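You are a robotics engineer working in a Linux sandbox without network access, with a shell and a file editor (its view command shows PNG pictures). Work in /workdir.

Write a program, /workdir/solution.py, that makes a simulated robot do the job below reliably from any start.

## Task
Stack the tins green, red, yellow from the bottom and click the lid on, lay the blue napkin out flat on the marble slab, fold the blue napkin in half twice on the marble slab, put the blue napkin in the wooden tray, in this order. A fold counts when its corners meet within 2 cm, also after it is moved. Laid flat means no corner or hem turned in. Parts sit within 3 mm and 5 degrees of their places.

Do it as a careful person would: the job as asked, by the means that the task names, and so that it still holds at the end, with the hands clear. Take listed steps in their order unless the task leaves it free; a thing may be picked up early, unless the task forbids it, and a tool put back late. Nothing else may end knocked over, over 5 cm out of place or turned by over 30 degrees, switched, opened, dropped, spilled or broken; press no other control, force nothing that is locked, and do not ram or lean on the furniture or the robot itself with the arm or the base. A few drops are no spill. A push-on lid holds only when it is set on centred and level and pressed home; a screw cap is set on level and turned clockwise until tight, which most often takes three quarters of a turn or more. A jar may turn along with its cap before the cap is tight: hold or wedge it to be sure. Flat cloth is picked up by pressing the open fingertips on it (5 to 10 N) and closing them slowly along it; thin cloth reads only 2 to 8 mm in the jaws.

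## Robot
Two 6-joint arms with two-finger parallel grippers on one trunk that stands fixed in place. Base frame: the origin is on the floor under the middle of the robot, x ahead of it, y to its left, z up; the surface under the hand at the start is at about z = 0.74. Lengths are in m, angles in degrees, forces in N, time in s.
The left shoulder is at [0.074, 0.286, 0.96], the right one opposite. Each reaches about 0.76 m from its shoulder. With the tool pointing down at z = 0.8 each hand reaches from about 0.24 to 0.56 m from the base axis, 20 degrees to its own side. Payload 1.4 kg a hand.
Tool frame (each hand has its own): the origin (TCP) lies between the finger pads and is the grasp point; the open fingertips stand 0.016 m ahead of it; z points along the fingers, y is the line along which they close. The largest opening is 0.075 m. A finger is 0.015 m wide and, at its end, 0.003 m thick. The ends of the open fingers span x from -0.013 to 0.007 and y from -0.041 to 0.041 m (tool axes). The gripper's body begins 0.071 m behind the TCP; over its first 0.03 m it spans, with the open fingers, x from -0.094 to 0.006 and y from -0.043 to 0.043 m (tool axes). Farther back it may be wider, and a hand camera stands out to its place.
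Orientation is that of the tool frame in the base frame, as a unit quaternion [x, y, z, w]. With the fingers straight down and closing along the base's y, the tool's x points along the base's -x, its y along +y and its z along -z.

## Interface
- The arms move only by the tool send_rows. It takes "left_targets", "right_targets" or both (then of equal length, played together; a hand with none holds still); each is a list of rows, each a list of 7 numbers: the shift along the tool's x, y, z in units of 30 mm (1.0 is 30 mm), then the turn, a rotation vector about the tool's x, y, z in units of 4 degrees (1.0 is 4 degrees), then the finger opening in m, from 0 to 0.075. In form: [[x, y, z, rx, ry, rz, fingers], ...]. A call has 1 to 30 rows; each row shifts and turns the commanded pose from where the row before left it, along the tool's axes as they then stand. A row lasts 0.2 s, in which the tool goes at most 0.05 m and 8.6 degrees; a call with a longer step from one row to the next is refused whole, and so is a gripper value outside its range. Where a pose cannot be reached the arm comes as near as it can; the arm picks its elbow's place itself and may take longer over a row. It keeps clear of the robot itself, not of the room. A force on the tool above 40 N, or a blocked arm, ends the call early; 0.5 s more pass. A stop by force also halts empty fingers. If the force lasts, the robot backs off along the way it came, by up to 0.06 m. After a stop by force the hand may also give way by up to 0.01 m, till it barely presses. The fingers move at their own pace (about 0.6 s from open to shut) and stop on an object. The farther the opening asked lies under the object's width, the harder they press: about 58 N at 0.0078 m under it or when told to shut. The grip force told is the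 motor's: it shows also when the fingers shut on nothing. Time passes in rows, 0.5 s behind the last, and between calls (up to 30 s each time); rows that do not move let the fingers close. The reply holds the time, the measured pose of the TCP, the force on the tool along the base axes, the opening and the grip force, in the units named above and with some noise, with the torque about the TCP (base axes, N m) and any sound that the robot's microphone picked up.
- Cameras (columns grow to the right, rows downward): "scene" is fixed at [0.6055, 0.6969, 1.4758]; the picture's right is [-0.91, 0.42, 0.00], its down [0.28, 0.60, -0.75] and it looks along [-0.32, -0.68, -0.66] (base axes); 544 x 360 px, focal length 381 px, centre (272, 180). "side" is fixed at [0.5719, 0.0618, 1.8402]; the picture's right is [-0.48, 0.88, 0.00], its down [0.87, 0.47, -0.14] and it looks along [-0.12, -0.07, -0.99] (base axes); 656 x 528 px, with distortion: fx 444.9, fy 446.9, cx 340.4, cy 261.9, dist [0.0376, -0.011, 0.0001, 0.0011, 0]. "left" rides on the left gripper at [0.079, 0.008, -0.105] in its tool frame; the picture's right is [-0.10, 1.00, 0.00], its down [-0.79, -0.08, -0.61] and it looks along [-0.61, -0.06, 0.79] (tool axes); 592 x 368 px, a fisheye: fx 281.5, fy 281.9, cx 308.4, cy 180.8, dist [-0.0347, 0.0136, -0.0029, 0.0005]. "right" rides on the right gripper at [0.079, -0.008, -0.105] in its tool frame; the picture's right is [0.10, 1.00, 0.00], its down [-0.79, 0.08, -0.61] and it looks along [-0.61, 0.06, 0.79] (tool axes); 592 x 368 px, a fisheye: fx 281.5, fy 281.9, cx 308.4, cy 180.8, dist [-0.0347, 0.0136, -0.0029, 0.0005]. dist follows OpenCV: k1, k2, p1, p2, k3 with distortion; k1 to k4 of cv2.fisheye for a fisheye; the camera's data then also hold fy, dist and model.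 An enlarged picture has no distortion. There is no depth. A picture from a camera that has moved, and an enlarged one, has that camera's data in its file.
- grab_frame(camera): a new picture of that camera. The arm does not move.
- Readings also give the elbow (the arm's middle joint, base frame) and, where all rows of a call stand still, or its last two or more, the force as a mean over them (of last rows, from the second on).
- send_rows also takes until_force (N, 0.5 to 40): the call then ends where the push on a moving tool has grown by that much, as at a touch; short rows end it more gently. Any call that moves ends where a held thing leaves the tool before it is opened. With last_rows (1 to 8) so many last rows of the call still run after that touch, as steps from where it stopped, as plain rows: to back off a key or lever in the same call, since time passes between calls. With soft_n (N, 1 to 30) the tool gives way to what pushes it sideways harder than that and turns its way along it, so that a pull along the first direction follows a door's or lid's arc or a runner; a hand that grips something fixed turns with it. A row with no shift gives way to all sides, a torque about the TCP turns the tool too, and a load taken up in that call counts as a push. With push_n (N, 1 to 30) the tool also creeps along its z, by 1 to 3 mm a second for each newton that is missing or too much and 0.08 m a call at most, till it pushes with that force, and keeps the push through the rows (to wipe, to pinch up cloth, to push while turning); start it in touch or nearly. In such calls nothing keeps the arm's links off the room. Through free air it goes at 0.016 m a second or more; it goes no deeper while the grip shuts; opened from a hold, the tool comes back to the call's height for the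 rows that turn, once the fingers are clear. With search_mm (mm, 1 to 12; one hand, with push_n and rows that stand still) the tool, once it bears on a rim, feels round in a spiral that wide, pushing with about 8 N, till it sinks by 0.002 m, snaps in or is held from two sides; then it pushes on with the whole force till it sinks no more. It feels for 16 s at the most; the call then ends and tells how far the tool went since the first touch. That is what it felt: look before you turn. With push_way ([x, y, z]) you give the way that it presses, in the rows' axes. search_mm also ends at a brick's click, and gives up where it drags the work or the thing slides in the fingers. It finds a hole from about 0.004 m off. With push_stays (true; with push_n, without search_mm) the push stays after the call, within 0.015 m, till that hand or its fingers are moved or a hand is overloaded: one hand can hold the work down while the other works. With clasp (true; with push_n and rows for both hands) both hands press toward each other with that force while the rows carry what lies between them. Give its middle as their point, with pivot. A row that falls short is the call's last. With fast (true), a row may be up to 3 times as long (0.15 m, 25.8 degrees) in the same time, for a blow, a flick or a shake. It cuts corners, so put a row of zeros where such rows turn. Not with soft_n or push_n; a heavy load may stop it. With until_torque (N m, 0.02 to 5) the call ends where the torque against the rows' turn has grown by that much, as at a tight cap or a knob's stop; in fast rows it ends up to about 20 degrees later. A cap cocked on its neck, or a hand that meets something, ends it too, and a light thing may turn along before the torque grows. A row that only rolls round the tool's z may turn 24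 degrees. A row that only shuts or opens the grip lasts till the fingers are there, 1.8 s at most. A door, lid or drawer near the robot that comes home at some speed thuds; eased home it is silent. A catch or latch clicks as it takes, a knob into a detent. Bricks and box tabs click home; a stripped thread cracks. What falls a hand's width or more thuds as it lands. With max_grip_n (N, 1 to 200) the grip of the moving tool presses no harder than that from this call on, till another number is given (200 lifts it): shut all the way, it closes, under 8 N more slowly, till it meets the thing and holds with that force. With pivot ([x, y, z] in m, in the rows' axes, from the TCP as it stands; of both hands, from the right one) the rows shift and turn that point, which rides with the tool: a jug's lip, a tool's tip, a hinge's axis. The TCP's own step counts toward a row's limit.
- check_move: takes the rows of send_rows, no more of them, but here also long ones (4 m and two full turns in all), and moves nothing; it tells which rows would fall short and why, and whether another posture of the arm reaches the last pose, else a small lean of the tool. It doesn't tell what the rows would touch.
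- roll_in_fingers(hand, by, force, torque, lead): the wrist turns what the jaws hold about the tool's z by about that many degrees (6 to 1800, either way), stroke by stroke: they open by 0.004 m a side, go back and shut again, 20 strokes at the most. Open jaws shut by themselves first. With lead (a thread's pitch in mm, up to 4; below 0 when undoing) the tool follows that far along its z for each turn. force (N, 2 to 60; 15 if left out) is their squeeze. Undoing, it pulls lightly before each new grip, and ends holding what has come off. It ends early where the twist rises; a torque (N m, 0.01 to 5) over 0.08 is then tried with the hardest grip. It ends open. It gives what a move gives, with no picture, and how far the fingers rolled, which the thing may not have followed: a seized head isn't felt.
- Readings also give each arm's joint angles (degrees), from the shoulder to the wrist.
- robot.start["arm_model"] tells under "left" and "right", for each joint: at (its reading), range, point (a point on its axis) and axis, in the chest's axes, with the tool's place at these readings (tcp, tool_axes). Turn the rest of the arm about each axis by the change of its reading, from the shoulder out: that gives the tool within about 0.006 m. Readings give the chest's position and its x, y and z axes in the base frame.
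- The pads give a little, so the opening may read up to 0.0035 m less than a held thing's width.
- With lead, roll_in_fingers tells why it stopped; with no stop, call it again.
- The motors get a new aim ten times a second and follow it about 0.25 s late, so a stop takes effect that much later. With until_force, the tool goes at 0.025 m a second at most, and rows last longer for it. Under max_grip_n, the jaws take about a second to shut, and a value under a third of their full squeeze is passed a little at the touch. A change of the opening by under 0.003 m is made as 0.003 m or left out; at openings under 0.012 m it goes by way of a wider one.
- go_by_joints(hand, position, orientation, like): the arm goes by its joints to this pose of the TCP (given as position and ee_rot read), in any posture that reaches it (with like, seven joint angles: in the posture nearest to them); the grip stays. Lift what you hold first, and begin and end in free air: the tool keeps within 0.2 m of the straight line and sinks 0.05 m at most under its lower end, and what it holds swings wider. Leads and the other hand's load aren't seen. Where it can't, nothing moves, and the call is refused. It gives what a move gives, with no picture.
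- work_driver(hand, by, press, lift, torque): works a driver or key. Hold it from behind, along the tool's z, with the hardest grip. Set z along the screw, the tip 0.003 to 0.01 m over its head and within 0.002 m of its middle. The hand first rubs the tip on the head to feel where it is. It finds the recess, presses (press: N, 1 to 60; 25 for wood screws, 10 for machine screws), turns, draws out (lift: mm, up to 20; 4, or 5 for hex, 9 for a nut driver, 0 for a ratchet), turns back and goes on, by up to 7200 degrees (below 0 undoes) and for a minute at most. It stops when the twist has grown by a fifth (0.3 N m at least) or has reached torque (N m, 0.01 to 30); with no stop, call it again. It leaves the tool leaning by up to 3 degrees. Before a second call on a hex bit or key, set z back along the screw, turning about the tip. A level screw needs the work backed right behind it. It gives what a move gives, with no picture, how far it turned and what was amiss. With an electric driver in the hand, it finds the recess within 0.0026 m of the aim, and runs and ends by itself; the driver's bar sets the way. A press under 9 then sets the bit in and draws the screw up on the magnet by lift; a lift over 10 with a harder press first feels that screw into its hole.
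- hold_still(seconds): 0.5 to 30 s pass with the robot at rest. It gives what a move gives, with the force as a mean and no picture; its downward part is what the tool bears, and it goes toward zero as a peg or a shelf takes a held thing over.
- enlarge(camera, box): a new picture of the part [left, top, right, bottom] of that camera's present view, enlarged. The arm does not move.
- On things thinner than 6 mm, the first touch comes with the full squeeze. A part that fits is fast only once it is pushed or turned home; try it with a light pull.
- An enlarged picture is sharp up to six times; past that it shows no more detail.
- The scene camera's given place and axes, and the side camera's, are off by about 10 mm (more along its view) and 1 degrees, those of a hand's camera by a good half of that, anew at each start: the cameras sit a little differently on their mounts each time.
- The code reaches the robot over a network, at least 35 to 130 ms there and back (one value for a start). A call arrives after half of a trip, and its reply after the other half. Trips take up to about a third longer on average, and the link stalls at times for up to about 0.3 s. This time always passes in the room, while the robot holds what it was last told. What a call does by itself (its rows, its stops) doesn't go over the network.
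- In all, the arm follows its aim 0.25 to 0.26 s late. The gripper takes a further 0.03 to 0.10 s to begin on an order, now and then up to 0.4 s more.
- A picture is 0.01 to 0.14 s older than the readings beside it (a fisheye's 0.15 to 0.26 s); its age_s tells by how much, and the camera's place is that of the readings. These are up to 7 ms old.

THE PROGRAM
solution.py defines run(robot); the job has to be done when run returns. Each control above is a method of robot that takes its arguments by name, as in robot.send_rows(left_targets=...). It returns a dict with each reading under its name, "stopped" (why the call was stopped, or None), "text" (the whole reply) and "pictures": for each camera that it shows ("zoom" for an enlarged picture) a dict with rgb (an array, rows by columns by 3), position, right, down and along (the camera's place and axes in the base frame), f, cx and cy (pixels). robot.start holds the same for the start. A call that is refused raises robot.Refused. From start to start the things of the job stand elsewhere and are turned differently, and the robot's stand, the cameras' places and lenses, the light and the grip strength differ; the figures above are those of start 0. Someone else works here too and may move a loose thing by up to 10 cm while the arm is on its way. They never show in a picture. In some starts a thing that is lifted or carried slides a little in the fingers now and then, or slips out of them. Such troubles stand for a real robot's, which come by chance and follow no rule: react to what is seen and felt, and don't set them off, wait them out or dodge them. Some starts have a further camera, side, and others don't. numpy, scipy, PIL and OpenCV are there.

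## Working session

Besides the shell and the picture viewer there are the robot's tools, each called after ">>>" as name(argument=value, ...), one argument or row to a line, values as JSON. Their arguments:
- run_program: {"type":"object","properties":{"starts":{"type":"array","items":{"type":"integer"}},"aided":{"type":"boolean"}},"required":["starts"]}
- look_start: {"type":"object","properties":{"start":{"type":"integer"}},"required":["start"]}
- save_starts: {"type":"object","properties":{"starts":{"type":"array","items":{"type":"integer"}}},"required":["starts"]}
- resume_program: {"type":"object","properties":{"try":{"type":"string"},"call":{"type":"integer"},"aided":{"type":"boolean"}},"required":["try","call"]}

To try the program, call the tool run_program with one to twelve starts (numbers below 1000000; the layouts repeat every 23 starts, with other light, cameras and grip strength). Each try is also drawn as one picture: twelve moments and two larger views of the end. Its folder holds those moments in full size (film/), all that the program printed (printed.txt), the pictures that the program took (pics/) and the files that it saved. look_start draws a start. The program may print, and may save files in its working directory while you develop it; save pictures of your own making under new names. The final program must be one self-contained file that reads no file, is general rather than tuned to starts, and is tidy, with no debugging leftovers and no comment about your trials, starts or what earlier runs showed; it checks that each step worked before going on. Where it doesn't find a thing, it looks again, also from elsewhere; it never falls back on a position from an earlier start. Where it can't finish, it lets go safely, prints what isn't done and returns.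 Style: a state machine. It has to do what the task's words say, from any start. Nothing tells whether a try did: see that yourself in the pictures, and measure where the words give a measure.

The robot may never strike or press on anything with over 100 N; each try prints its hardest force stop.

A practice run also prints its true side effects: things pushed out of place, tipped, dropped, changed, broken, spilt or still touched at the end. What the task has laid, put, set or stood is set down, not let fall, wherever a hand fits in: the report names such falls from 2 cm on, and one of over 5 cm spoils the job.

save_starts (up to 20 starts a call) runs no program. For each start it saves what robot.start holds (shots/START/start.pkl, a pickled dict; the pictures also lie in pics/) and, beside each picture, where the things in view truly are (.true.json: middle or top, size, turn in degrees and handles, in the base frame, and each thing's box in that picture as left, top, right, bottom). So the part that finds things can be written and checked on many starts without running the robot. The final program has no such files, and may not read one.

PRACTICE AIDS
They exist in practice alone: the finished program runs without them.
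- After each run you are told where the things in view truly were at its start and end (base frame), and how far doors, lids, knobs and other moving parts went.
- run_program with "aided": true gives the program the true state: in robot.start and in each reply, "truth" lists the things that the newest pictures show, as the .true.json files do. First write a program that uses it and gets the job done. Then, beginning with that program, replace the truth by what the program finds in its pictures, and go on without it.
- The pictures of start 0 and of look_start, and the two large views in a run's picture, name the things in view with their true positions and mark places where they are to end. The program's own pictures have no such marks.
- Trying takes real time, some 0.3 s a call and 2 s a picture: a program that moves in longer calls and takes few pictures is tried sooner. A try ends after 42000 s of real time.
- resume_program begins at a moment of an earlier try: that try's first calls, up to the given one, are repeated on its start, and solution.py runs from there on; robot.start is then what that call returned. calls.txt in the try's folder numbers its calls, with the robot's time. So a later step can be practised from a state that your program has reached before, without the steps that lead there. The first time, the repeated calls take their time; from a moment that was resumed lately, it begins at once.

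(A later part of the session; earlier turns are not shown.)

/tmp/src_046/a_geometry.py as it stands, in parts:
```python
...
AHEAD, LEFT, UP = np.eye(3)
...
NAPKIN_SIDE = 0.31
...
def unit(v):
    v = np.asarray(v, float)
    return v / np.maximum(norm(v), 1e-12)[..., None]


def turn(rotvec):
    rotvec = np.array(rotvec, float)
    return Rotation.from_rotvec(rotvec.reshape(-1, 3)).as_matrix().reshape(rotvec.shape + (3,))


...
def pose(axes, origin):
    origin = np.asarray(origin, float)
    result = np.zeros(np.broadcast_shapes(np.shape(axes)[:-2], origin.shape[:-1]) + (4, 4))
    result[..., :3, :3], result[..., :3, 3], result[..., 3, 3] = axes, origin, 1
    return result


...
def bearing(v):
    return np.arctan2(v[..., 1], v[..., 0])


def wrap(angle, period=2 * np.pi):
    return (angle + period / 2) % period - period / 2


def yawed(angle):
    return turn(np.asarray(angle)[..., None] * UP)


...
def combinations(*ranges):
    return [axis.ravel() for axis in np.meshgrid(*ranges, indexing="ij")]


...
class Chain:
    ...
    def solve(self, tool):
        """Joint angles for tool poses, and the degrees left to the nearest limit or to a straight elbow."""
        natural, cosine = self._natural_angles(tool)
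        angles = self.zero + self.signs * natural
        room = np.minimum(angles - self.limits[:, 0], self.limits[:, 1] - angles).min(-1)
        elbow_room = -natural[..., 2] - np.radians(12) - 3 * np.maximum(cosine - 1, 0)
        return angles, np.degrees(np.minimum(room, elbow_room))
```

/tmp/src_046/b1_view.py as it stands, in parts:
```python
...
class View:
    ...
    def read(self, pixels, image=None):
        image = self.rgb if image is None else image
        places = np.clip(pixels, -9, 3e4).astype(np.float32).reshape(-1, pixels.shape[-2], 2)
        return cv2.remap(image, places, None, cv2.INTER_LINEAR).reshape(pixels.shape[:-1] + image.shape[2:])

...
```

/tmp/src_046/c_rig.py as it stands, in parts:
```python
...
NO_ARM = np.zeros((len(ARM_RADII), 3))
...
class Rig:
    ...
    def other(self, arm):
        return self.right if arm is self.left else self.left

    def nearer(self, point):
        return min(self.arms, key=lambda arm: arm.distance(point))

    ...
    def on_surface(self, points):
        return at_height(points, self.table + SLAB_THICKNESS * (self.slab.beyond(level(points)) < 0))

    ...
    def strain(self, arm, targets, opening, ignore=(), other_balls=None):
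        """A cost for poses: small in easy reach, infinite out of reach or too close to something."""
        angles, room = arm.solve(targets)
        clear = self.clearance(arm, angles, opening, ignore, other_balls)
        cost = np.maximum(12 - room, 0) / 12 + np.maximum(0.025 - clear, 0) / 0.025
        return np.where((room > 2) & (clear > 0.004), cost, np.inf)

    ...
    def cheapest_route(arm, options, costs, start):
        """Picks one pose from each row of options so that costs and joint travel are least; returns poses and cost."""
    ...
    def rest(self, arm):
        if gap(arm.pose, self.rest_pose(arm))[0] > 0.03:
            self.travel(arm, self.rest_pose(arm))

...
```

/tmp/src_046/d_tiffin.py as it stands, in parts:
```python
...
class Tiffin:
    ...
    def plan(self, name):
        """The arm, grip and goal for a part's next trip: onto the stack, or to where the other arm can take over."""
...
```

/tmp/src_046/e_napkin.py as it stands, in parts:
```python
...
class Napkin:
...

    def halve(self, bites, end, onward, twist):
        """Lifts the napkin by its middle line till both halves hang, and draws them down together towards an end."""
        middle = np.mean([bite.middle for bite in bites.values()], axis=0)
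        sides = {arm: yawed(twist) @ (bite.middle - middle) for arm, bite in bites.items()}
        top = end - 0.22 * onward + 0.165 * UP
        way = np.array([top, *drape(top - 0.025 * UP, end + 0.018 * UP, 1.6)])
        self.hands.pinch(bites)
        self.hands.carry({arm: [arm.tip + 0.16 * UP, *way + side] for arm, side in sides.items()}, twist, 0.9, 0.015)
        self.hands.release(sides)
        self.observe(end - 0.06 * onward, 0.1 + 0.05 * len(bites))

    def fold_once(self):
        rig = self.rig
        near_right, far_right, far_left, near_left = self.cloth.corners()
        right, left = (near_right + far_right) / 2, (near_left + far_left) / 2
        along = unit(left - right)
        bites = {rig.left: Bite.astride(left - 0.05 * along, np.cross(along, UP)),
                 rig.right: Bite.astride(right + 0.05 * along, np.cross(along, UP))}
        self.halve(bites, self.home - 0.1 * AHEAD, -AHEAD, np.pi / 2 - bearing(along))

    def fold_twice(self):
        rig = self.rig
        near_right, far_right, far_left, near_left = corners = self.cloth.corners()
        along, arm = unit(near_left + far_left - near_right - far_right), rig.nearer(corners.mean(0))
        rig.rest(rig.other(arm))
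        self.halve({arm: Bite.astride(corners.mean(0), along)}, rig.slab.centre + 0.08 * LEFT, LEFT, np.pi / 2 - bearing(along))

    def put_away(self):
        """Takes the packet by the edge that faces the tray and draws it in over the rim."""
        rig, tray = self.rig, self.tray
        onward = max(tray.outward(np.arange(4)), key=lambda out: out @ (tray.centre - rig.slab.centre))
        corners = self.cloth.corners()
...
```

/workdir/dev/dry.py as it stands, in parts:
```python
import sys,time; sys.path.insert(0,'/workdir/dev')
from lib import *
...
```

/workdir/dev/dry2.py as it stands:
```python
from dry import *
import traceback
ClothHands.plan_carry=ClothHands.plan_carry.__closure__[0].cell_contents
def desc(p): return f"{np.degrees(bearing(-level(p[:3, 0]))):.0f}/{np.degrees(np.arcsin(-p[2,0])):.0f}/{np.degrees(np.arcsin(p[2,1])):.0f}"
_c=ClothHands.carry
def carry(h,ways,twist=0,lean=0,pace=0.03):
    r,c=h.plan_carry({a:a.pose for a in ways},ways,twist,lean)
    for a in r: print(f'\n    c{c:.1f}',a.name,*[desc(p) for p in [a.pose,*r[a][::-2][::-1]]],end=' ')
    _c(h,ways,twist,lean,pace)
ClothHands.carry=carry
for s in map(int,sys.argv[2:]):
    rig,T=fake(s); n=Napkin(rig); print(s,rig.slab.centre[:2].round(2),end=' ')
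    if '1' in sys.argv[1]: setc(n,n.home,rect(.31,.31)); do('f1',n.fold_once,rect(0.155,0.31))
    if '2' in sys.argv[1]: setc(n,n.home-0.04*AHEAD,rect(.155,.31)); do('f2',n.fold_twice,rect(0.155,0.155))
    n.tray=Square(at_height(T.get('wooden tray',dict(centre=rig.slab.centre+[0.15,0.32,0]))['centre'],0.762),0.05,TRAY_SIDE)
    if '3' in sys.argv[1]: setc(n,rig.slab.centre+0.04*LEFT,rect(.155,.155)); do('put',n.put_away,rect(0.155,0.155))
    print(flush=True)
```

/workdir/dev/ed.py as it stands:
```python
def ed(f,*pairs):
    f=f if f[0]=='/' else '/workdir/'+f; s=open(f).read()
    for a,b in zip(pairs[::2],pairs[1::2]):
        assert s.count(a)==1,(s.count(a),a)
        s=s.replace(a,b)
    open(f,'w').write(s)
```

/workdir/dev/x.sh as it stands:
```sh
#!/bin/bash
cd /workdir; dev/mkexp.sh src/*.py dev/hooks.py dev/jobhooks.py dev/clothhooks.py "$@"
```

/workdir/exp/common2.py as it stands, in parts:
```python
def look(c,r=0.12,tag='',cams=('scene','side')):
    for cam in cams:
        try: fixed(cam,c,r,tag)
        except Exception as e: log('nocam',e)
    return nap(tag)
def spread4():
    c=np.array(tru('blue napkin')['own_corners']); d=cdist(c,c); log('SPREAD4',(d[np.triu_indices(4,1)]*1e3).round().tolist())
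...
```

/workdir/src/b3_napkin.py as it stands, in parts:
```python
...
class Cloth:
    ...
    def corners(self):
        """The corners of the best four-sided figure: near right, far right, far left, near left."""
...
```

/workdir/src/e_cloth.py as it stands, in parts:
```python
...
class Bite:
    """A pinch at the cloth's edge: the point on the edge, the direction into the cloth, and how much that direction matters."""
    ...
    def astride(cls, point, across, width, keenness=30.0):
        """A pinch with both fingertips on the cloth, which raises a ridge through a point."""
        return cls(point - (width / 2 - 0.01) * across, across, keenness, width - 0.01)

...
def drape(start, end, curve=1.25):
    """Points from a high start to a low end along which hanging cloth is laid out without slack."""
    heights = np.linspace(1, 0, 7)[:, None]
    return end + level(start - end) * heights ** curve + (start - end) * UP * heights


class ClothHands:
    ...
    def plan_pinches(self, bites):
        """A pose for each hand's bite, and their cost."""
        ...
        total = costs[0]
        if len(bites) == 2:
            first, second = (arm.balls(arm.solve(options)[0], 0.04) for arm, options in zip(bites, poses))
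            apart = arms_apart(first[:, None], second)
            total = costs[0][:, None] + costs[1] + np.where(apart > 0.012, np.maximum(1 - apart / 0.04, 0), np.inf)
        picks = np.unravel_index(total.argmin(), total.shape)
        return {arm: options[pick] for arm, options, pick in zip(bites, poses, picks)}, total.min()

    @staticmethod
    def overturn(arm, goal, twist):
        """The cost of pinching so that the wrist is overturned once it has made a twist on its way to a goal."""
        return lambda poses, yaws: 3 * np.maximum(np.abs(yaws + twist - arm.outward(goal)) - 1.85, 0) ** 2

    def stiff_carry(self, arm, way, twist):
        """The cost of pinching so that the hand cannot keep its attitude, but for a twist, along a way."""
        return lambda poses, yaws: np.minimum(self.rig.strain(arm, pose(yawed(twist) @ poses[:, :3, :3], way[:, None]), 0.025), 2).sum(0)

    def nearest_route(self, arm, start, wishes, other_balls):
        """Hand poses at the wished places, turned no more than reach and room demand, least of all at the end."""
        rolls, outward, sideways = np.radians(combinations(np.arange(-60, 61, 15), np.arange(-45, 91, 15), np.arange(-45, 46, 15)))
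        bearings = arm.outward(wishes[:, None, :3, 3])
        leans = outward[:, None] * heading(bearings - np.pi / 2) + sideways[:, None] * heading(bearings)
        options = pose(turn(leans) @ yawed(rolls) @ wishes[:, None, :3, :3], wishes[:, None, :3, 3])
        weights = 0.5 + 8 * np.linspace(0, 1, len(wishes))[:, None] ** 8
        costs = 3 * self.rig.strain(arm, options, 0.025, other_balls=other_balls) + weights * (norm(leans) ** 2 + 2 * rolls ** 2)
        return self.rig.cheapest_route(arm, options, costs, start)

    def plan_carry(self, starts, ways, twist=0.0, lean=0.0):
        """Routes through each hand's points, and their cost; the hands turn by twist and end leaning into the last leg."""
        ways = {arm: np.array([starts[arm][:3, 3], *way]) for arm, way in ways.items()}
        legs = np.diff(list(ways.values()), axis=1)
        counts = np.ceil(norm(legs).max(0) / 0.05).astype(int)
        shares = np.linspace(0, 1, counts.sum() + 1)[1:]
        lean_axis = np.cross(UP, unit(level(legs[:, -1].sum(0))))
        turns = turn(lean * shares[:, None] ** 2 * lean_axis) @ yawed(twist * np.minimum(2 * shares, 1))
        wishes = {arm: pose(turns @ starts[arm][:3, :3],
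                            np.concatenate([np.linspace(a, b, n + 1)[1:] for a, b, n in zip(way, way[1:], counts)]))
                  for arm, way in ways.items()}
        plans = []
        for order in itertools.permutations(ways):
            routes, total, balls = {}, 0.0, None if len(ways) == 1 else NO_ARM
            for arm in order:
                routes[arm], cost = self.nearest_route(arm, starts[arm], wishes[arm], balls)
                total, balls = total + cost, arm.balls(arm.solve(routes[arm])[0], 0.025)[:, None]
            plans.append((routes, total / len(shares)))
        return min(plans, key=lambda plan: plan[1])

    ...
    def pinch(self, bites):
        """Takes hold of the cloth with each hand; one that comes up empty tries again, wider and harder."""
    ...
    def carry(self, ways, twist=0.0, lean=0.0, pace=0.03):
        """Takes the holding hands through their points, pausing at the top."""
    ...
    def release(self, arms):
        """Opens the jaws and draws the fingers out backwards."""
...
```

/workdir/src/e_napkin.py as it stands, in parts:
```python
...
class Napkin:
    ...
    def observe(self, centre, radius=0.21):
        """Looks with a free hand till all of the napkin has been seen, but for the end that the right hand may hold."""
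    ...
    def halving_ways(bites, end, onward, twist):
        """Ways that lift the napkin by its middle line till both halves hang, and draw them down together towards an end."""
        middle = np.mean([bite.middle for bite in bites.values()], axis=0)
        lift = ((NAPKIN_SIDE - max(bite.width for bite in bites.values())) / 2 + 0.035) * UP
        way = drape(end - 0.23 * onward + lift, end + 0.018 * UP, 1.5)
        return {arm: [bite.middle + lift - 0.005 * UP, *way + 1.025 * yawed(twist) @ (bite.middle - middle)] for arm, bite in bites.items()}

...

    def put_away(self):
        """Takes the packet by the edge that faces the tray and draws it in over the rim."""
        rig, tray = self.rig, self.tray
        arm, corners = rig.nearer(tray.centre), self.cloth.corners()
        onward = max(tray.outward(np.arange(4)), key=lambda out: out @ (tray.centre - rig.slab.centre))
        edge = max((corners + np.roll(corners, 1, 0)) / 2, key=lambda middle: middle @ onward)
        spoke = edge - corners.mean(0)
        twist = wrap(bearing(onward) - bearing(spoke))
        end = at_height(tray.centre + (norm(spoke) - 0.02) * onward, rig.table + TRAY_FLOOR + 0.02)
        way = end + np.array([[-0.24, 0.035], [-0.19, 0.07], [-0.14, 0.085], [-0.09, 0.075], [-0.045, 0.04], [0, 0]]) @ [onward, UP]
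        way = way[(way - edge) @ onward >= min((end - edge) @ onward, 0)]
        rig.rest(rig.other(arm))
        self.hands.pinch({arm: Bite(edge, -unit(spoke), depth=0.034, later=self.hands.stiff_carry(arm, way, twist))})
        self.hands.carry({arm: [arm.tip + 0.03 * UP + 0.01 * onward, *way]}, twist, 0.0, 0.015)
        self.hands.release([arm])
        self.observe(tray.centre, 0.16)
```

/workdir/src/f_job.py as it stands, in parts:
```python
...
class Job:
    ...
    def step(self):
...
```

```bash
cd /workdir && cat > /tmp/e4.py <<'EOF'
import sys; sys.path.insert(0,'/workdir/dev')
from ed import ed
s=open('/workdir/src/e_cloth.py').read()
a=s.index('    def nearest_route('); b=s.index('    def plan_carry')
s=s[:a]+'''    def nearest_route(self, arm, start, wishes, other_balls):
        """Hand poses at the wished places; where reach and room demand it they lean about the held edge, or else wring it."""
        steps = np.array([-75, -58, -42, -28, -16, -7, 0, 7, 16, 28, 42, 58, 75])
        rolls, slants, leans = np.radians(combinations(steps[1:-1], steps, np.arange(-78, 79, 13)))
        closing = wishes[:, None, :3, 1]
        turns = yawed(rolls) @ turn(leans[:, None] * unit(np.cross(UP, closing))) @ turn(slants[:, None] * closing)
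        options = pose(turns @ wishes[:, None, :3, :3], wishes[:, None, :3, 3])
        late = 8 * np.linspace(0, 1, len(wishes))[:, None] ** 8
        costs = (0.5 + late) * leans ** 2 + (5 + late) * (rolls ** 2 + slants ** 2) + 100 * (arm.chain.solve(options)[1] < 0)
        kept = np.arange(len(wishes))[:, None], np.argsort(costs)[:, :600]
        costs = costs[kept] + 3 * self.rig.strain(arm, options[kept], 0.025, other_balls=other_balls)
        return self.rig.cheapest_route(arm, options[kept], costs, start)

'''+s[b:]
open('/workdir/src/e_cloth.py','w').write(s)
s=open('/workdir/src/e_napkin.py').read()
a=s.index('    @staticmethod\n    def halving_ways('); b=s.index('    def put_away')
s=s[:a]+'''    def halve(self, bites, end, onward, twist):
        """Lifts the napkin by its middle line till both halves hang, and draws them down together towards an end."""
        middle = np.mean([bite.middle for bite in bites.values()], axis=0)
        sides = {arm: 1.025 * yawed(twist) @ (bite.middle - middle) for arm, bite in bites.items()}
        lift = ((NAPKIN_SIDE - max(bite.width for bite in bites.values())) / 2 + 0.035) * UP
        way = drape(end - 0.23 * onward + lift, end + 0.018 * UP, 1.5)
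        self.hands.pinch(bites)
        self.hands.carry({arm: [arm.tip + lift - 0.01 * UP, *way + side] for arm, side in sides.items()}, twist, 0.9, 0.015)
        self.hands.release(sides)
        self.observe(end - 0.05 * onward, 0.1 + 0.05 * len(bites))

    def fold_once(self):
        """Folds the napkin with both hands, the fold towards the robot."""
        rig = self.rig
        near_right, far_right, far_left, near_left = self.cloth.corners()
        right, left = (near_right + far_right) / 2, (near_left + far_left) / 2
        along = unit(left - right)
        bites = {arm: Bite.astride(point, np.cross(along, UP), 0.044)
                 for arm, point in ((rig.left, left - 0.024 * along), (rig.right, right + 0.024 * along))}
        self.halve(bites, self.home - 0.1 * AHEAD, -AHEAD, np.pi / 2 - bearing(along))

    def fold_twice(self):
        """Folds the doubled napkin with one hand, the fold towards the tray; only a wide pinch takes up both layers."""
        rig = self.rig
        near_right, far_right, far_left, near_left = corners = self.cloth.corners()
        along, arm = unit(near_left + far_left - near_right - far_right), rig.nearer(corners.mean(0))
        onward = LEFT
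        rig.rest(rig.other(arm))
        self.halve({arm: Bite.astride(corners.mean(0), along, 0.072)}, rig.slab.centre + 0.08 * onward, onward, np.pi / 2 - bearing(along))

'''+s[b:]
open('/workdir/src/e_napkin.py','w').write(s)
EOF
python3 /tmp/e4.py; cd dev; time (python3 dry2.py 123 7 17 9 > /tmp/a.txt & python3 dry2.py 123 0 11 16 >/tmp/b.txt; wait); cat /tmp/a.txt /tmp/b.txt
```

```text
7 [0.46 0.29] | f1 p0.9 
    c2.4 left 90/-0/0 90/-0/-1 90/-0/-3 83/-0/-33 90/-0/-39 90/-0/-46 98/14/-29 103/25/-26 124/22/-39 
    c2.4 right 82/36/0 76/36/-1 79/43/-3 103/36/-33 107/33/-39 104/37/-33 111/29/-42 110/31/-39 111/29/-38 | f2 p0.0 
    c0.4 left -0/-0/0 -0/-0/-0 -0/-0/-2 -0/-0/-19 -0/-0/-24 -0/-0/-32 -0/-0/-41 7/-0/-39 11/5/-39 | put p0.4 
    c0.3 left -0/30/0 0/30/0 1/30/0 2/30/0 3/30/0 -4/30/0 3/30/0 3/30/0 
17 [ 0.51 -0.11] | f1 p0.2 
    c1.9 right 90/-0/0 90/-0/-1 97/-0/-3 83/-0/-33 90/-0/-39 90/-0/-46 90/-0/-55 90/-0/-52 90/-0/-39 
    c1.9 left -90/18/-0 -83/25/1 -95/17/16 -100/15/33 -102/14/39 -100/15/33 -92/16/29 -84/2/39 -81/9/39 | f2 p0.0 
    c1.1 right -0/-0/-0 -0/-0/-0 6/7/11 -1/7/7 -0/7/2 1/7/-6 18/7/-15 23/14/-26 20/25/-26 | put p1.1 
    c0.4 left -8/36/0 -7/36/0 -13/36/0 2/28/-13 2/28/-13 2/28/-13 -5/29/0 -5/29/0 
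9 [ 0.36 -0.06] | f1 p0.1 
    c2.1 left -90/6/-0 -90/6/1 -91/13/3 -92/6/20 -93/5/26 -92/6/20 -83/-1/29 -86/-9/26 -70/-9/26 
    c2.1 right 90/6/0 90/6/-1 90/6/-3 92/6/-20 93/5/-26 93/5/-33 94/4/-42 96/12/-26 100/13/-13 | f2 p0.0 
    c0.7 right -0/-0/-0 -0/-0/-0 0/7/-2 -0/-0/-6 -7/-0/-11 -0/-0/-19 10/6/-28 -0/-0/-13 14/14/-26 | put p0.0 
    c0.3 left 0/6/0 1/6/0 2/13/0 2/13/0 3/13/0 3/13/0 3/13/0 3/13/0 
0 [ 0.46 -0.06] | f1 p0.1 
    c1.6 right 90/6/0 90/6/-1 84/13/-3 88/12/-20 89/12/-26 93/5/-33 94/4/-42 94/5/-39 93/5/-26 
    c1.6 left -90/-0/-0 -90/-0/1 -90/7/3 -83/-0/33 -83/-0/39 -83/-0/33 -83/-0/42 -83/-0/39 -86/-5/39 | f2 p0.0 
    c1.0 right -0/-0/-0 -0/-0/-0 0/7/-2 1/7/-6 -6/7/-11 9/7/-19 9/7/-15 4/16/-13 11/16/-13 | put p0.1 
    c0.3 left 0/18/0 0/18/0 1/25/0 2/25/0 3/25/0 3/18/0 3/18/0 3/18/0 
11 [0.36 0.24] | f1 p0.1 
    c2.2 left 90/-0/0 90/-0/-1 90/-0/-3 90/-0/-20 90/-0/-26 90/-0/-33 83/-0/-29 83/-0/-13 74/-0/0 
    c2.2 right 90/12/0 98/5/-14 100/12/-16 97/10/-33 98/9/-39 97/10/-33 89/10/-29 92/4/-26 85/5/-26 | f2 p0.0 
    c0.5 left -0/-0/0 -0/-0/-0 -0/-0/-2 -0/-0/-6 -0/-0/-11 -0/-0/-19 -0/-0/-28 -0/-0/-39 -0/-0/-39 | put p0.0 
    c0.3 left 0/6/-0 0/6/-0 1/13/-0 2/13/-0 3/13/-0 3/13/-0 3/13/-0 3/13/-0 
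16 [ 0.51 -0.01] | f1 p0.1 
    c1.9 left -90/-0/-0 -90/-0/1 -84/16/3 -83/-0/33 -83/-0/39 -86/-6/33 -78/-5/42 -79/-5/39 -79/-5/39 
    c1.9 right 90/6/0 90/6/-1 84/13/-3 89/-1/-33 94/5/-39 94/4/-46 95/3/-55 95/4/-52 98/10/-39 | f2 p0.1 
    c1.3 right -0/12/-0 0/12/-0 1/19/-2 -5/19/-6 -3/19/-11 13/18/-19 12/18/-15 14/27/-13 10/39/-13 | put p0.5 
    c0.4 left -7/36/0 -7/36/0 -6/36/0 -6/43/0 -5/43/0 -5/43/0 -5/43/0 -5/36/0 -5/36/0 
real	0m14.706s
user	0m27.292s
sys	0m0.879s
```

```bash
cd /workdir && cat > /tmp/e5.py <<'EOF'
import sys; sys.path.insert(0,'/workdir/dev')
from ed import ed
s=open('/workdir/src/e_cloth.py').read()
a=s.index('    def stiff_carry('); b=s.index('    def nearest_route')
s=s[:a]+'''    def stiff_carry(self, arm, way, turned):
        """The cost of pinching so that the hand, once turned, cannot keep its attitude along a way."""
        return lambda poses, yaws: 3 * np.minimum(self.rig.strain(arm, pose(turned @ poses[:, :3, :3], way[:, None]), 0.025, (), NO_ARM), 2).mean(0)

'''+s[b:]
open('/workdir/src/e_cloth.py','w').write(s)
s=open('/workdir/src/e_napkin.py').read()
a=s.index('    def halve('); b=s.index('    def put_away')
s=s[:a]+'''    def plan_halving(self, points, across, width, end, onward):
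        """Cost, bites, ways and twist to lift the napkin at points of its middle line and draw both halves down towards an end."""
        hands, middle = self.hands, np.mean(list(points.values()), axis=0)
        twist = wrap(bearing(onward) - bearing(across), np.pi)
        lift = ((NAPKIN_SIDE - width) / 2 + 0.035) * UP
        way = drape(end - 0.23 * onward + lift, end + 0.018 * UP, 1.5)
        bites, ways = {}, {}
        for arm, point in points.items():
            ways[arm] = np.array([point + lift - 0.005 * UP, *way + 1.025 * yawed(twist) @ (point - middle)])
            bites[arm] = Bite.astride(point, across, width)
            bites[arm].later = hands.stiff_carry(arm, ways[arm][1::3], turn(0.4 * np.cross(UP, onward)) @ yawed(twist))
        poses, cost = hands.plan_pinches(bites)
        return cost + 5 * hands.plan_carry(poses, ways, twist, 0.7)[1], bites, ways, twist

    def halve(self, plans):
        """Folds the napkin by the cheapest of some plans."""
        _, bites, ways, twist = min(plans, key=lambda plan: plan[0])
        self.hands.pinch(bites)
        self.hands.carry(ways, twist, 0.7, 0.015)
        self.hands.release(bites)
        self.observe(self.rig.on_surface(np.mean(list(ways.values()), axis=0)[-3]), 0.1 + 0.05 * len(bites))

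    def fold_once(self):
        """Folds the napkin with both hands, the fold towards the robot."""
        rig = self.rig
        near_right, far_right, far_left, near_left = self.cloth.corners()
        right, left = (near_right + far_right) / 2, (near_left + far_left) / 2
        along = unit(left - right)
        points = {rig.left: left - 0.024 * along, rig.right: right + 0.024 * along}
        self.halve([self.plan_halving(points, np.cross(along, UP), 0.044, rig.slab.centre + [x, y, 0], -AHEAD)
                    for x in (-0.03, -0.08, -0.13) for y in (-0.012, 0.012)])

    def fold_twice(self):
        """Folds the doubled napkin with one hand, the fold towards the tray; only a wide pinch takes up both layers."""
        rig = self.rig
        near_right, far_right, far_left, near_left = corners = self.cloth.corners()
        along, onward = unit(near_left + far_left - near_right - far_right), LEFT
        for arm in rig.arms:
            rig.rest(arm)
        self.halve([self.plan_halving({arm: corners.mean(0)}, along, 0.072, rig.slab.centre + x * AHEAD + 0.08 * onward, onward)
                    for arm in rig.arms for x in (-0.06, 0, 0.06)])

'''+s[b:]
s=s.replace("stiff_carry(arm, way, twist)","stiff_carry(arm, way, yawed(twist))")
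open('/workdir/src/e_napkin.py','w').write(s)
EOF
python3 /tmp/e5.py; cd dev; time (python3 dry2.py 12 7 17 9 > /tmp/a.txt & python3 dry2.py 12 0 11 16 >/tmp/b.txt; wait); cat /tmp/a.txt /tmp/b.txt
```

```text
7 [0.46 0.29] | f1 p2.2 
    c1.2 left -90/-12/-0 -90/-12/1 -89/-12/2 -86/-11/19 -85/-11/23 -84/-11/29 -83/-10/36 -84/-10/31 -84/-11/27 
    c1.2 right 82/42/0 83/42/-1 96/40/-15 108/35/-32 111/34/-36 107/38/-29 112/35/-35 109/39/-30 109/36/-27 | f2 p0.0 
    c0.3 left -0/-0/0 -0/-0/-0 -0/-0/-2 -0/-0/-4 -0/-0/-9 -0/-0/-14 -0/-0/-22 -0/-0/-30 -0/-0/-27 
17 [ 0.51 -0.11] | f1 p3.0 
    c1.9 left -90/30/-0 -90/30/1 -84/30/2 -100/28/19 -103/27/23 -92/29/16 -92/21/23 -81/12/31 -83/11/40 
    c1.9 right 90/-0/0 90/-0/-1 97/-7/-3 79/-6/-32 83/-0/-36 90/-0/-29 90/-0/-36 90/-0/-31 90/-0/-27 | f2 p0.1 
    c0.4 right -0/18/-0 0/18/-0 1/18/-2 1/18/-4 -4/18/-9 5/17/-14 7/17/-22 5/17/-17 19/22/-27 
9 [ 0.36 -0.06] | f1 p1.7 
    c1.3 left -97/30/-0 -98/30/0 -98/30/1 -107/28/16 -114/24/33 -116/22/37 -112/24/30 -109/24/23 -107/24/18 -111/16/14 
    c1.3 right 90/-0/0 90/-0/-0 90/-0/-1 90/-0/-16 90/-0/-20 90/-0/-24 90/-0/-30 90/-0/-36 90/-0/-31 90/-0/-27 | f2 p0.1 
    c0.5 right 0/12/-0 0/12/-0 0/12/-2 1/12/-4 -5/12/-9 3/12/-14 4/11/-22 4/11/-17 16/17/-27 
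0 [ 0.46 -0.06] | f1 p0.7 
    c1.3 right 90/6/0 90/6/-1 84/13/-3 92/6/-19 92/6/-23 93/5/-29 93/5/-36 93/5/-31 93/5/-27 
    c1.3 left -90/-0/-0 -90/-0/1 -90/7/3 -92/7/19 -93/6/23 -90/-0/29 -90/-0/36 -90/-0/31 -90/-0/27 | f2 p0.1 
    c0.5 right -0/18/-0 0/18/-0 1/25/-2 1/18/-4 -4/18/-9 5/17/-14 7/17/-22 5/17/-17 19/22/-27 
11 [0.36 0.24] | f1 p0.5 
    c1.2 left -90/-12/-0 -90/-12/0 -90/-12/1 -96/-19/3 -93/-11/20 -92/-11/24 -84/-10/30 -83/-10/36 -84/-10/31 -87/-12/14 
    c1.2 right 90/36/0 90/36/-0 91/36/-1 93/43/-3 111/30/-33 114/28/-37 110/31/-30 113/28/-36 111/30/-31 108/32/-27 | f2 p0.0 
    c0.4 left -0/-0/0 -0/-0/-0 -0/-0/-2 -0/-0/-4 -0/-0/-9 -0/-0/-14 -0/-0/-22 -0/-0/-30 -0/-0/-40 
16 [ 0.51 -0.01] | f1 p3.4 
    c1.4 left -90/-12/-0 -97/-12/0 -87/-12/14 -84/-10/29 -81/-8/46 -81/-8/50 -82/-9/43 -83/-10/36 -84/-10/31 -77/-11/27 
    c1.4 right 82/36/0 83/36/-0 83/36/-1 94/35/-16 105/30/-33 107/29/-37 103/33/-30 108/31/-36 105/34/-31 105/31/-27 | f2 p0.2 
    c0.6 left -0/24/0 0/24/-0 1/31/-2 3/29/-17 12/25/-35 8/27/-27 14/20/-35 13/21/-30 11/21/-27 
real	0m44.738s
user	1m23.231s
sys	0m2.854s
```

```bash
cd /workdir && cat > exp/full.py <<'EOF'
def main(job):
    while job.state!='done' and job.visits[job.state]<12:
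        s=job.state; job.visits[s]+=1; job.step()
        if s in('fold_once','fold_twice','put_away'): look(job.napkin.cloth.centre,0.14,s,('scene',)); spread4()
        if s=='put_away' and job.state!='find_napkin': break
EOF
cd dev; (python3 dry.py 3 5 8 > /tmp/a.txt & python3 dry.py 9 12 18 >/tmp/b.txt; wait); cat /tmp/a.txt /tmp/b.txt; cd ..; dev/x.sh exp/common2.py exp/full.py; python3 -c "import solution"; cat dev/logs.sh
```

```text
3 [ 0.41 -0.01] | draw p0.0 c0.7 | stretch p0.0 c0.8 | flat p0.1 c2.3 True| scr | scr | f1 c1.3 c1.3 c1.2 c1.3 c1.2 c1.2 p0.7 c1.2 | f2 c0.6 c0.6 c0.6 c0.7 c0.6 c0.6 p0.0 c0.6 | put p0.0 c0.3 
5 [0.41 0.19] | draw p0.0 c0.7 | stretch p0.0 c1.1 | flat p0.1 c2.5 True| scr | scr | f1 c1.2 c1.2 c1.1 c1.1 c1.3 c1.2 p0.6 c1.1 | f2 c0.5 c0.4 c0.4 c1.6 c1.7 c1.9 p0.0 c0.4 | put p0.0 c0.2 
8 [0.41 0.19] | draw p0.0 c0.7 | stretch p0.0 c1.1 | flat p0.1 c2.5 True| scr | scr | f1 c1.3 c1.4 c1.1 c1.1 c1.2 c1.3 p0.6 c1.1 | f2 c0.5 c0.4 c0.4 c1.6 c1.7 c1.9 p0.0 c0.4 | put p0.1 c0.3 
9 [ 0.36 -0.06] | draw p0.0 c0.7 | stretch p0.1 c1.0 | flat p0.1 c2.4 True| scr | scr | f1 c1.3 c1.5 c1.4 c1.4 c2.1 c2.2 p1.7 c1.3 | f2 c0.7 c0.7 c0.6 c0.6 c0.5 c0.5 p0.2 c0.5 | put p0.0 c0.3 
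12 [0.41 0.29] | draw p0.0 c0.7 | stretch p0.0 c1.5 | flat p0.2 c2.1 True| scr | scr | f1 c1.4 c1.3 c1.1 c1.2 c1.3 c1.3 p1.3 c1.3 | f2 c0.5 c0.4 c0.5 c3.3 cinf cinf p0.0 c0.4 | put p0.2 c0.3 
18 [0.36 0.04] | draw p0.0 c0.7 | stretch p0.0 c0.8 | flat p0.1 c2.2 True| scr | scr | f1 c1.2 c1.2 c1.2 c1.2 c2.1 c2.2 p0.2 c1.2 | f2 c0.5 c0.5 c0.5 c1.1 c0.6 c0.7 p0.0 c0.5 | put p0.0 c0.1 
#!/bin/bash
# logs.sh RUN [grep pattern] [width]
for d in /workdir/runs/$1*; do echo "== $(basename $d)"; grep -v "^    \|^$\|Traceback" $d/log.txt | grep -E "${2:-.}" | sed "s/np.float64//g" | cut -c1-${3:-170}; done
```

>>> run_program(
  starts=[3,5,8,9,12,18],
  aided=true,
)

```text
start 3: the program ran to its end; ended at 873 s after 542 calls; force stops 0; side effects: none; picture: runs/051_start3/film.png
truly, at the start (base frame, m): green tiffin tin middle [0.268, 0.246, 0.763], turned 179.0 degrees; red tiffin tin middle [0.286, -0.251, 0.763], turned -85.0 degrees; yellow tiffin tin middle [0.268, 0.382, 0.763], turned 123.0 degrees; tiffin lid middle [0.315, -0.394, 0.754], turned 178.0 degrees; blue napkin middle [0.486, -0.386, 0.766], its own corners [[0.471, -0.356, 0.741], [0.581, -0.354, 0.741], [0.487, -0.323, 0.741], [0.366, -0.42, 0.741]], 17% lying open; marble slab top [0.41, -0.01, 0.75], turned -90.0 degrees; lunch tray top [0.461, 0.31, 0.745], turned -87.0 degrees; wooden tray middle [0.461, 0.31, 0.751], turned -87.0 degrees
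truly, at the end (base frame, m): green tiffin tin middle [0.268, 0.246, 0.763], turned 179.0 degrees; red tiffin tin middle [0.268, 0.247, 0.803], turned -105.0 degrees; yellow tiffin tin middle [0.268, 0.247, 0.843], turned 125.0 degrees; tiffin lid middle [0.268, 0.247, 0.874], turned -98.0 degrees; blue napkin middle [0.451, 0.321, 0.754], its own corners [[0.539, 0.26, 0.754], [0.512, 0.258, 0.745], [0.53, 0.26, 0.749], [0.499, 0.228, 0.748]], 23% lying open; marble slab top [0.41, -0.01, 0.75], turned -90.0 degrees; lunch tray top [0.461, 0.31, 0.745], turned -87.0 degrees; wooden tray middle [0.461, 0.31, 0.751], turned -87.0 degrees

start 5: the program ran to its end; ended at 1028 s after 604 calls; force stops 0; side effects: none; picture: runs/051_start5/film.png
truly, at the start (base frame, m): green tiffin tin middle [0.27, 0.437, 0.763], turned 123.0 degrees; red tiffin tin middle [0.344, -0.074, 0.763], turned -98.0 degrees; yellow tiffin tin middle [0.278, 0.566, 0.763], turned -89.0 degrees; tiffin lid middle [0.375, -0.193, 0.754], turned -13.0 degrees; blue napkin middle [0.513, -0.114, 0.762], its own corners [[0.524, -0.086, 0.741], [0.611, -0.138, 0.744], [0.543, -0.066, 0.755], [0.422, -0.077, 0.741]], 18% lying open; marble slab top [0.41, 0.19, 0.75], turned -90.0 degrees; lunch tray top [0.51, 0.513, 0.745], turned -84.0 degrees; wooden tray middle [0.51, 0.513, 0.751], turned -84.0 degrees
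truly, at the end (base frame, m): green tiffin tin middle [0.272, 0.44, 0.763], turned 121.0 degrees; red tiffin tin middle [0.273, 0.441, 0.803], turned -22.0 degrees; yellow tiffin tin middle [0.273, 0.442, 0.843], turned -89.0 degrees; tiffin lid middle [0.273, 0.442, 0.874], turned 130.0 degrees; blue napkin middle [0.345, 0.197, 0.753], its own corners [[0.411, 0.38, 0.76], [0.474, 0.074, 0.754], [0.361, 0.017, 0.759], [0.394, 0.329, 0.76]], 60% lying open; marble slab top [0.41, 0.19, 0.75], turned -90.0 degrees; lunch tray top [0.51, 0.513, 0.745], turned -84.0 degrees; wooden tray middle [0.51, 0.513, 0.751], turned -84.0 degrees

start 8: the program ran to its end; ended at 1275 s after 735 calls; force stops 0; side effects: none; picture: runs/051_start8/film.png
truly, at the start (base frame, m): green tiffin tin middle [0.241, 0.425, 0.763], turned 129.0 degrees; red tiffin tin middle [0.276, -0.042, 0.763], turned -95.0 degrees; yellow tiffin tin middle [0.304, 0.574, 0.763], turned -34.0 degrees; tiffin lid middle [0.317, -0.199, 0.754], turned -62.0 degrees; blue napkin middle [0.479, -0.089, 0.761], its own corners [[0.47, -0.072, 0.741], [0.555, -0.134, 0.742], [0.531, -0.054, 0.741], [0.413, -0.05, 0.741]], 16% lying open; marble slab top [0.41, 0.19, 0.75], turned -90.0 degrees; lunch tray top [0.543, 0.513, 0.745], turned -95.0 degrees; wooden tray middle [0.543, 0.513, 0.751], turned -95.0 degrees
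truly, at the end (base frame, m): green tiffin tin middle [0.241, 0.425, 0.763], turned 129.0 degrees; red tiffin tin middle [0.24, 0.426, 0.803], turned -25.0 degrees; yellow tiffin tin middle [0.24, 0.426, 0.843], turned -31.0 degrees; tiffin lid middle [0.24, 0.426, 0.874], turned 72.0 degrees; blue napkin middle [0.544, 0.518, 0.751], its own corners [[0.618, 0.446, 0.755], [0.619, 0.459, 0.746], [0.631, 0.453, 0.746], [0.62, 0.448, 0.749]], 25% lying open; marble slab top [0.41, 0.19, 0.75], turned -90.0 degrees; lunch tray top [0.543, 0.513, 0.745], turned -95.0 degrees; wooden tray middle [0.543, 0.513, 0.751], turned -95.0 degrees

start 9: the program ran to its end; ended at 419 s after 292 calls; force stops 0; side effects: none; picture: runs/051_start9/film.png
truly, at the start (base frame, m): green tiffin tin middle [0.247, 0.169, 0.763], turned -90.0 degrees; red tiffin tin middle [0.252, -0.31, 0.763], turned -76.0 degrees; yellow tiffin tin middle [0.269, 0.29, 0.763], turned 128.0 degrees; tiffin lid middle [0.21, -0.449, 0.754], turned -61.0 degrees; blue napkin middle [0.487, -0.407, 0.765], its own corners [[0.482, -0.379, 0.741], [0.581, -0.429, 0.741], [0.509, -0.363, 0.752], [0.408, -0.371, 0.741]], 16% lying open; marble slab top [0.36, -0.06, 0.75], turned -90.0 degrees; lunch tray top [0.497, 0.27, 0.745], turned -90.0 degrees; wooden tray middle [0.497, 0.27, 0.751], turned -90.0 degrees
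truly, at the end (base frame, m): green tiffin tin middle [0.247, 0.169, 0.763], turned -90.0 degrees; red tiffin tin middle [0.247, 0.169, 0.803], turned -10.0 degrees; yellow tiffin tin middle [0.248, 0.169, 0.843], turned 133.0 degrees; tiffin lid middle [0.21, -0.449, 0.754], turned -61.0 degrees; blue napkin middle [0.487, -0.407, 0.765], its own corners [[0.482, -0.379, 0.741], [0.581, -0.429, 0.741], [0.509, -0.363, 0.752], [0.408, -0.371, 0.741]], 16% lying open; marble slab top [0.36, -0.06, 0.75], turned -90.0 degrees; lunch tray top [0.497, 0.27, 0.745], turned -90.0 degrees; wooden tray middle [0.497, 0.27, 0.751], turned -90.0 degrees

start 12: the program ran to its end; ended at 818 s after 500 calls; force stops 0; side effects: none; picture: runs/051_start12/film.png
truly, at the start (base frame, m): green tiffin tin middle [0.26, 0.551, 0.763], turned -24.0 degrees; red tiffin tin middle [0.317, 0.032, 0.763], turned 156.0 degrees; yellow tiffin tin middle [0.288, 0.695, 0.763], turned 36.0 degrees; tiffin lid middle [0.317, -0.096, 0.754], turned -175.0 degrees; blue napkin middle [0.559, -0.014, 0.765], its own corners [[0.563, 0.01, 0.741], [0.651, -0.032, 0.743], [0.579, 0.042, 0.743], [0.472, -0.009, 0.745]], 16% lying open; marble slab top [0.41, 0.29, 0.75], turned -90.0 degrees; lunch tray top [0.482, 0.605, 0.745], turned -93.0 degrees; wooden tray middle [0.482, 0.605, 0.751], turned -93.0 degrees
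truly, at the end (base frame, m): green tiffin tin middle [0.255, 0.596, 0.763], turned -23.0 degrees; red tiffin tin middle [0.255, 0.596, 0.803], turned -106.0 degrees; yellow tiffin tin middle [0.255, 0.597, 0.843], turned 36.0 degrees; tiffin lid middle [0.255, 0.597, 0.874], turned -40.0 degrees; blue napkin middle [0.473, 0.631, 0.75], its own corners [[0.535, 0.533, 0.746], [0.52, 0.526, 0.746], [0.527, 0.549, 0.758], [0.539, 0.578, 0.757]], 28% lying open; marble slab top [0.41, 0.29, 0.75], turned -90.0 degrees; lunch tray top [0.479, 0.633, 0.745], turned -104.0 degrees; wooden tray middle [0.479, 0.633, 0.751], turned -104.0 degrees

start 18: the program ran to its end; ended at 933 s after 611 calls; force stops 0; side effects: none; picture: runs/051_start18/film.png
truly, at the start (base frame, m): green tiffin tin middle [0.232, 0.295, 0.763], turned -96.0 degrees; red tiffin tin middle [0.221, -0.193, 0.763], turned -179.0 degrees; yellow tiffin tin middle [0.234, 0.445, 0.763], turned -97.0 degrees; tiffin lid middle [0.317, -0.34, 0.754], turned 124.0 degrees; blue napkin middle [0.504, -0.268, 0.762], its own corners [[0.514, -0.252, 0.741], [0.584, -0.333, 0.741], [0.559, -0.217, 0.741], [0.412, -0.189, 0.759]], 18% lying open; marble slab top [0.36, 0.04, 0.75], turned -90.0 degrees; lunch tray top [0.44, 0.366, 0.745], turned -91.0 degrees; wooden tray middle [0.44, 0.366, 0.751], turned -91.0 degrees
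truly, at the end (base frame, m): green tiffin tin middle [0.233, 0.297, 0.763], turned -96.0 degrees; red tiffin tin middle [0.234, 0.297, 0.803], turned -168.0 degrees; yellow tiffin tin middle [0.234, 0.298, 0.843], turned -103.0 degrees; tiffin lid middle [0.234, 0.298, 0.874], turned -132.0 degrees; blue napkin middle [0.448, 0.375, 0.751], its own corners [[0.513, 0.289, 0.751], [0.524, 0.308, 0.752], [0.521, 0.302, 0.746], [0.509, 0.304, 0.761]], 25% lying open; marble slab top [0.36, 0.04, 0.75], turned -90.0 degrees; lunch tray top [0.44, 0.366, 0.745], turned -91.0 degrees; wooden tray middle [0.44, 0.366, 0.751], turned -91.0 degrees
```

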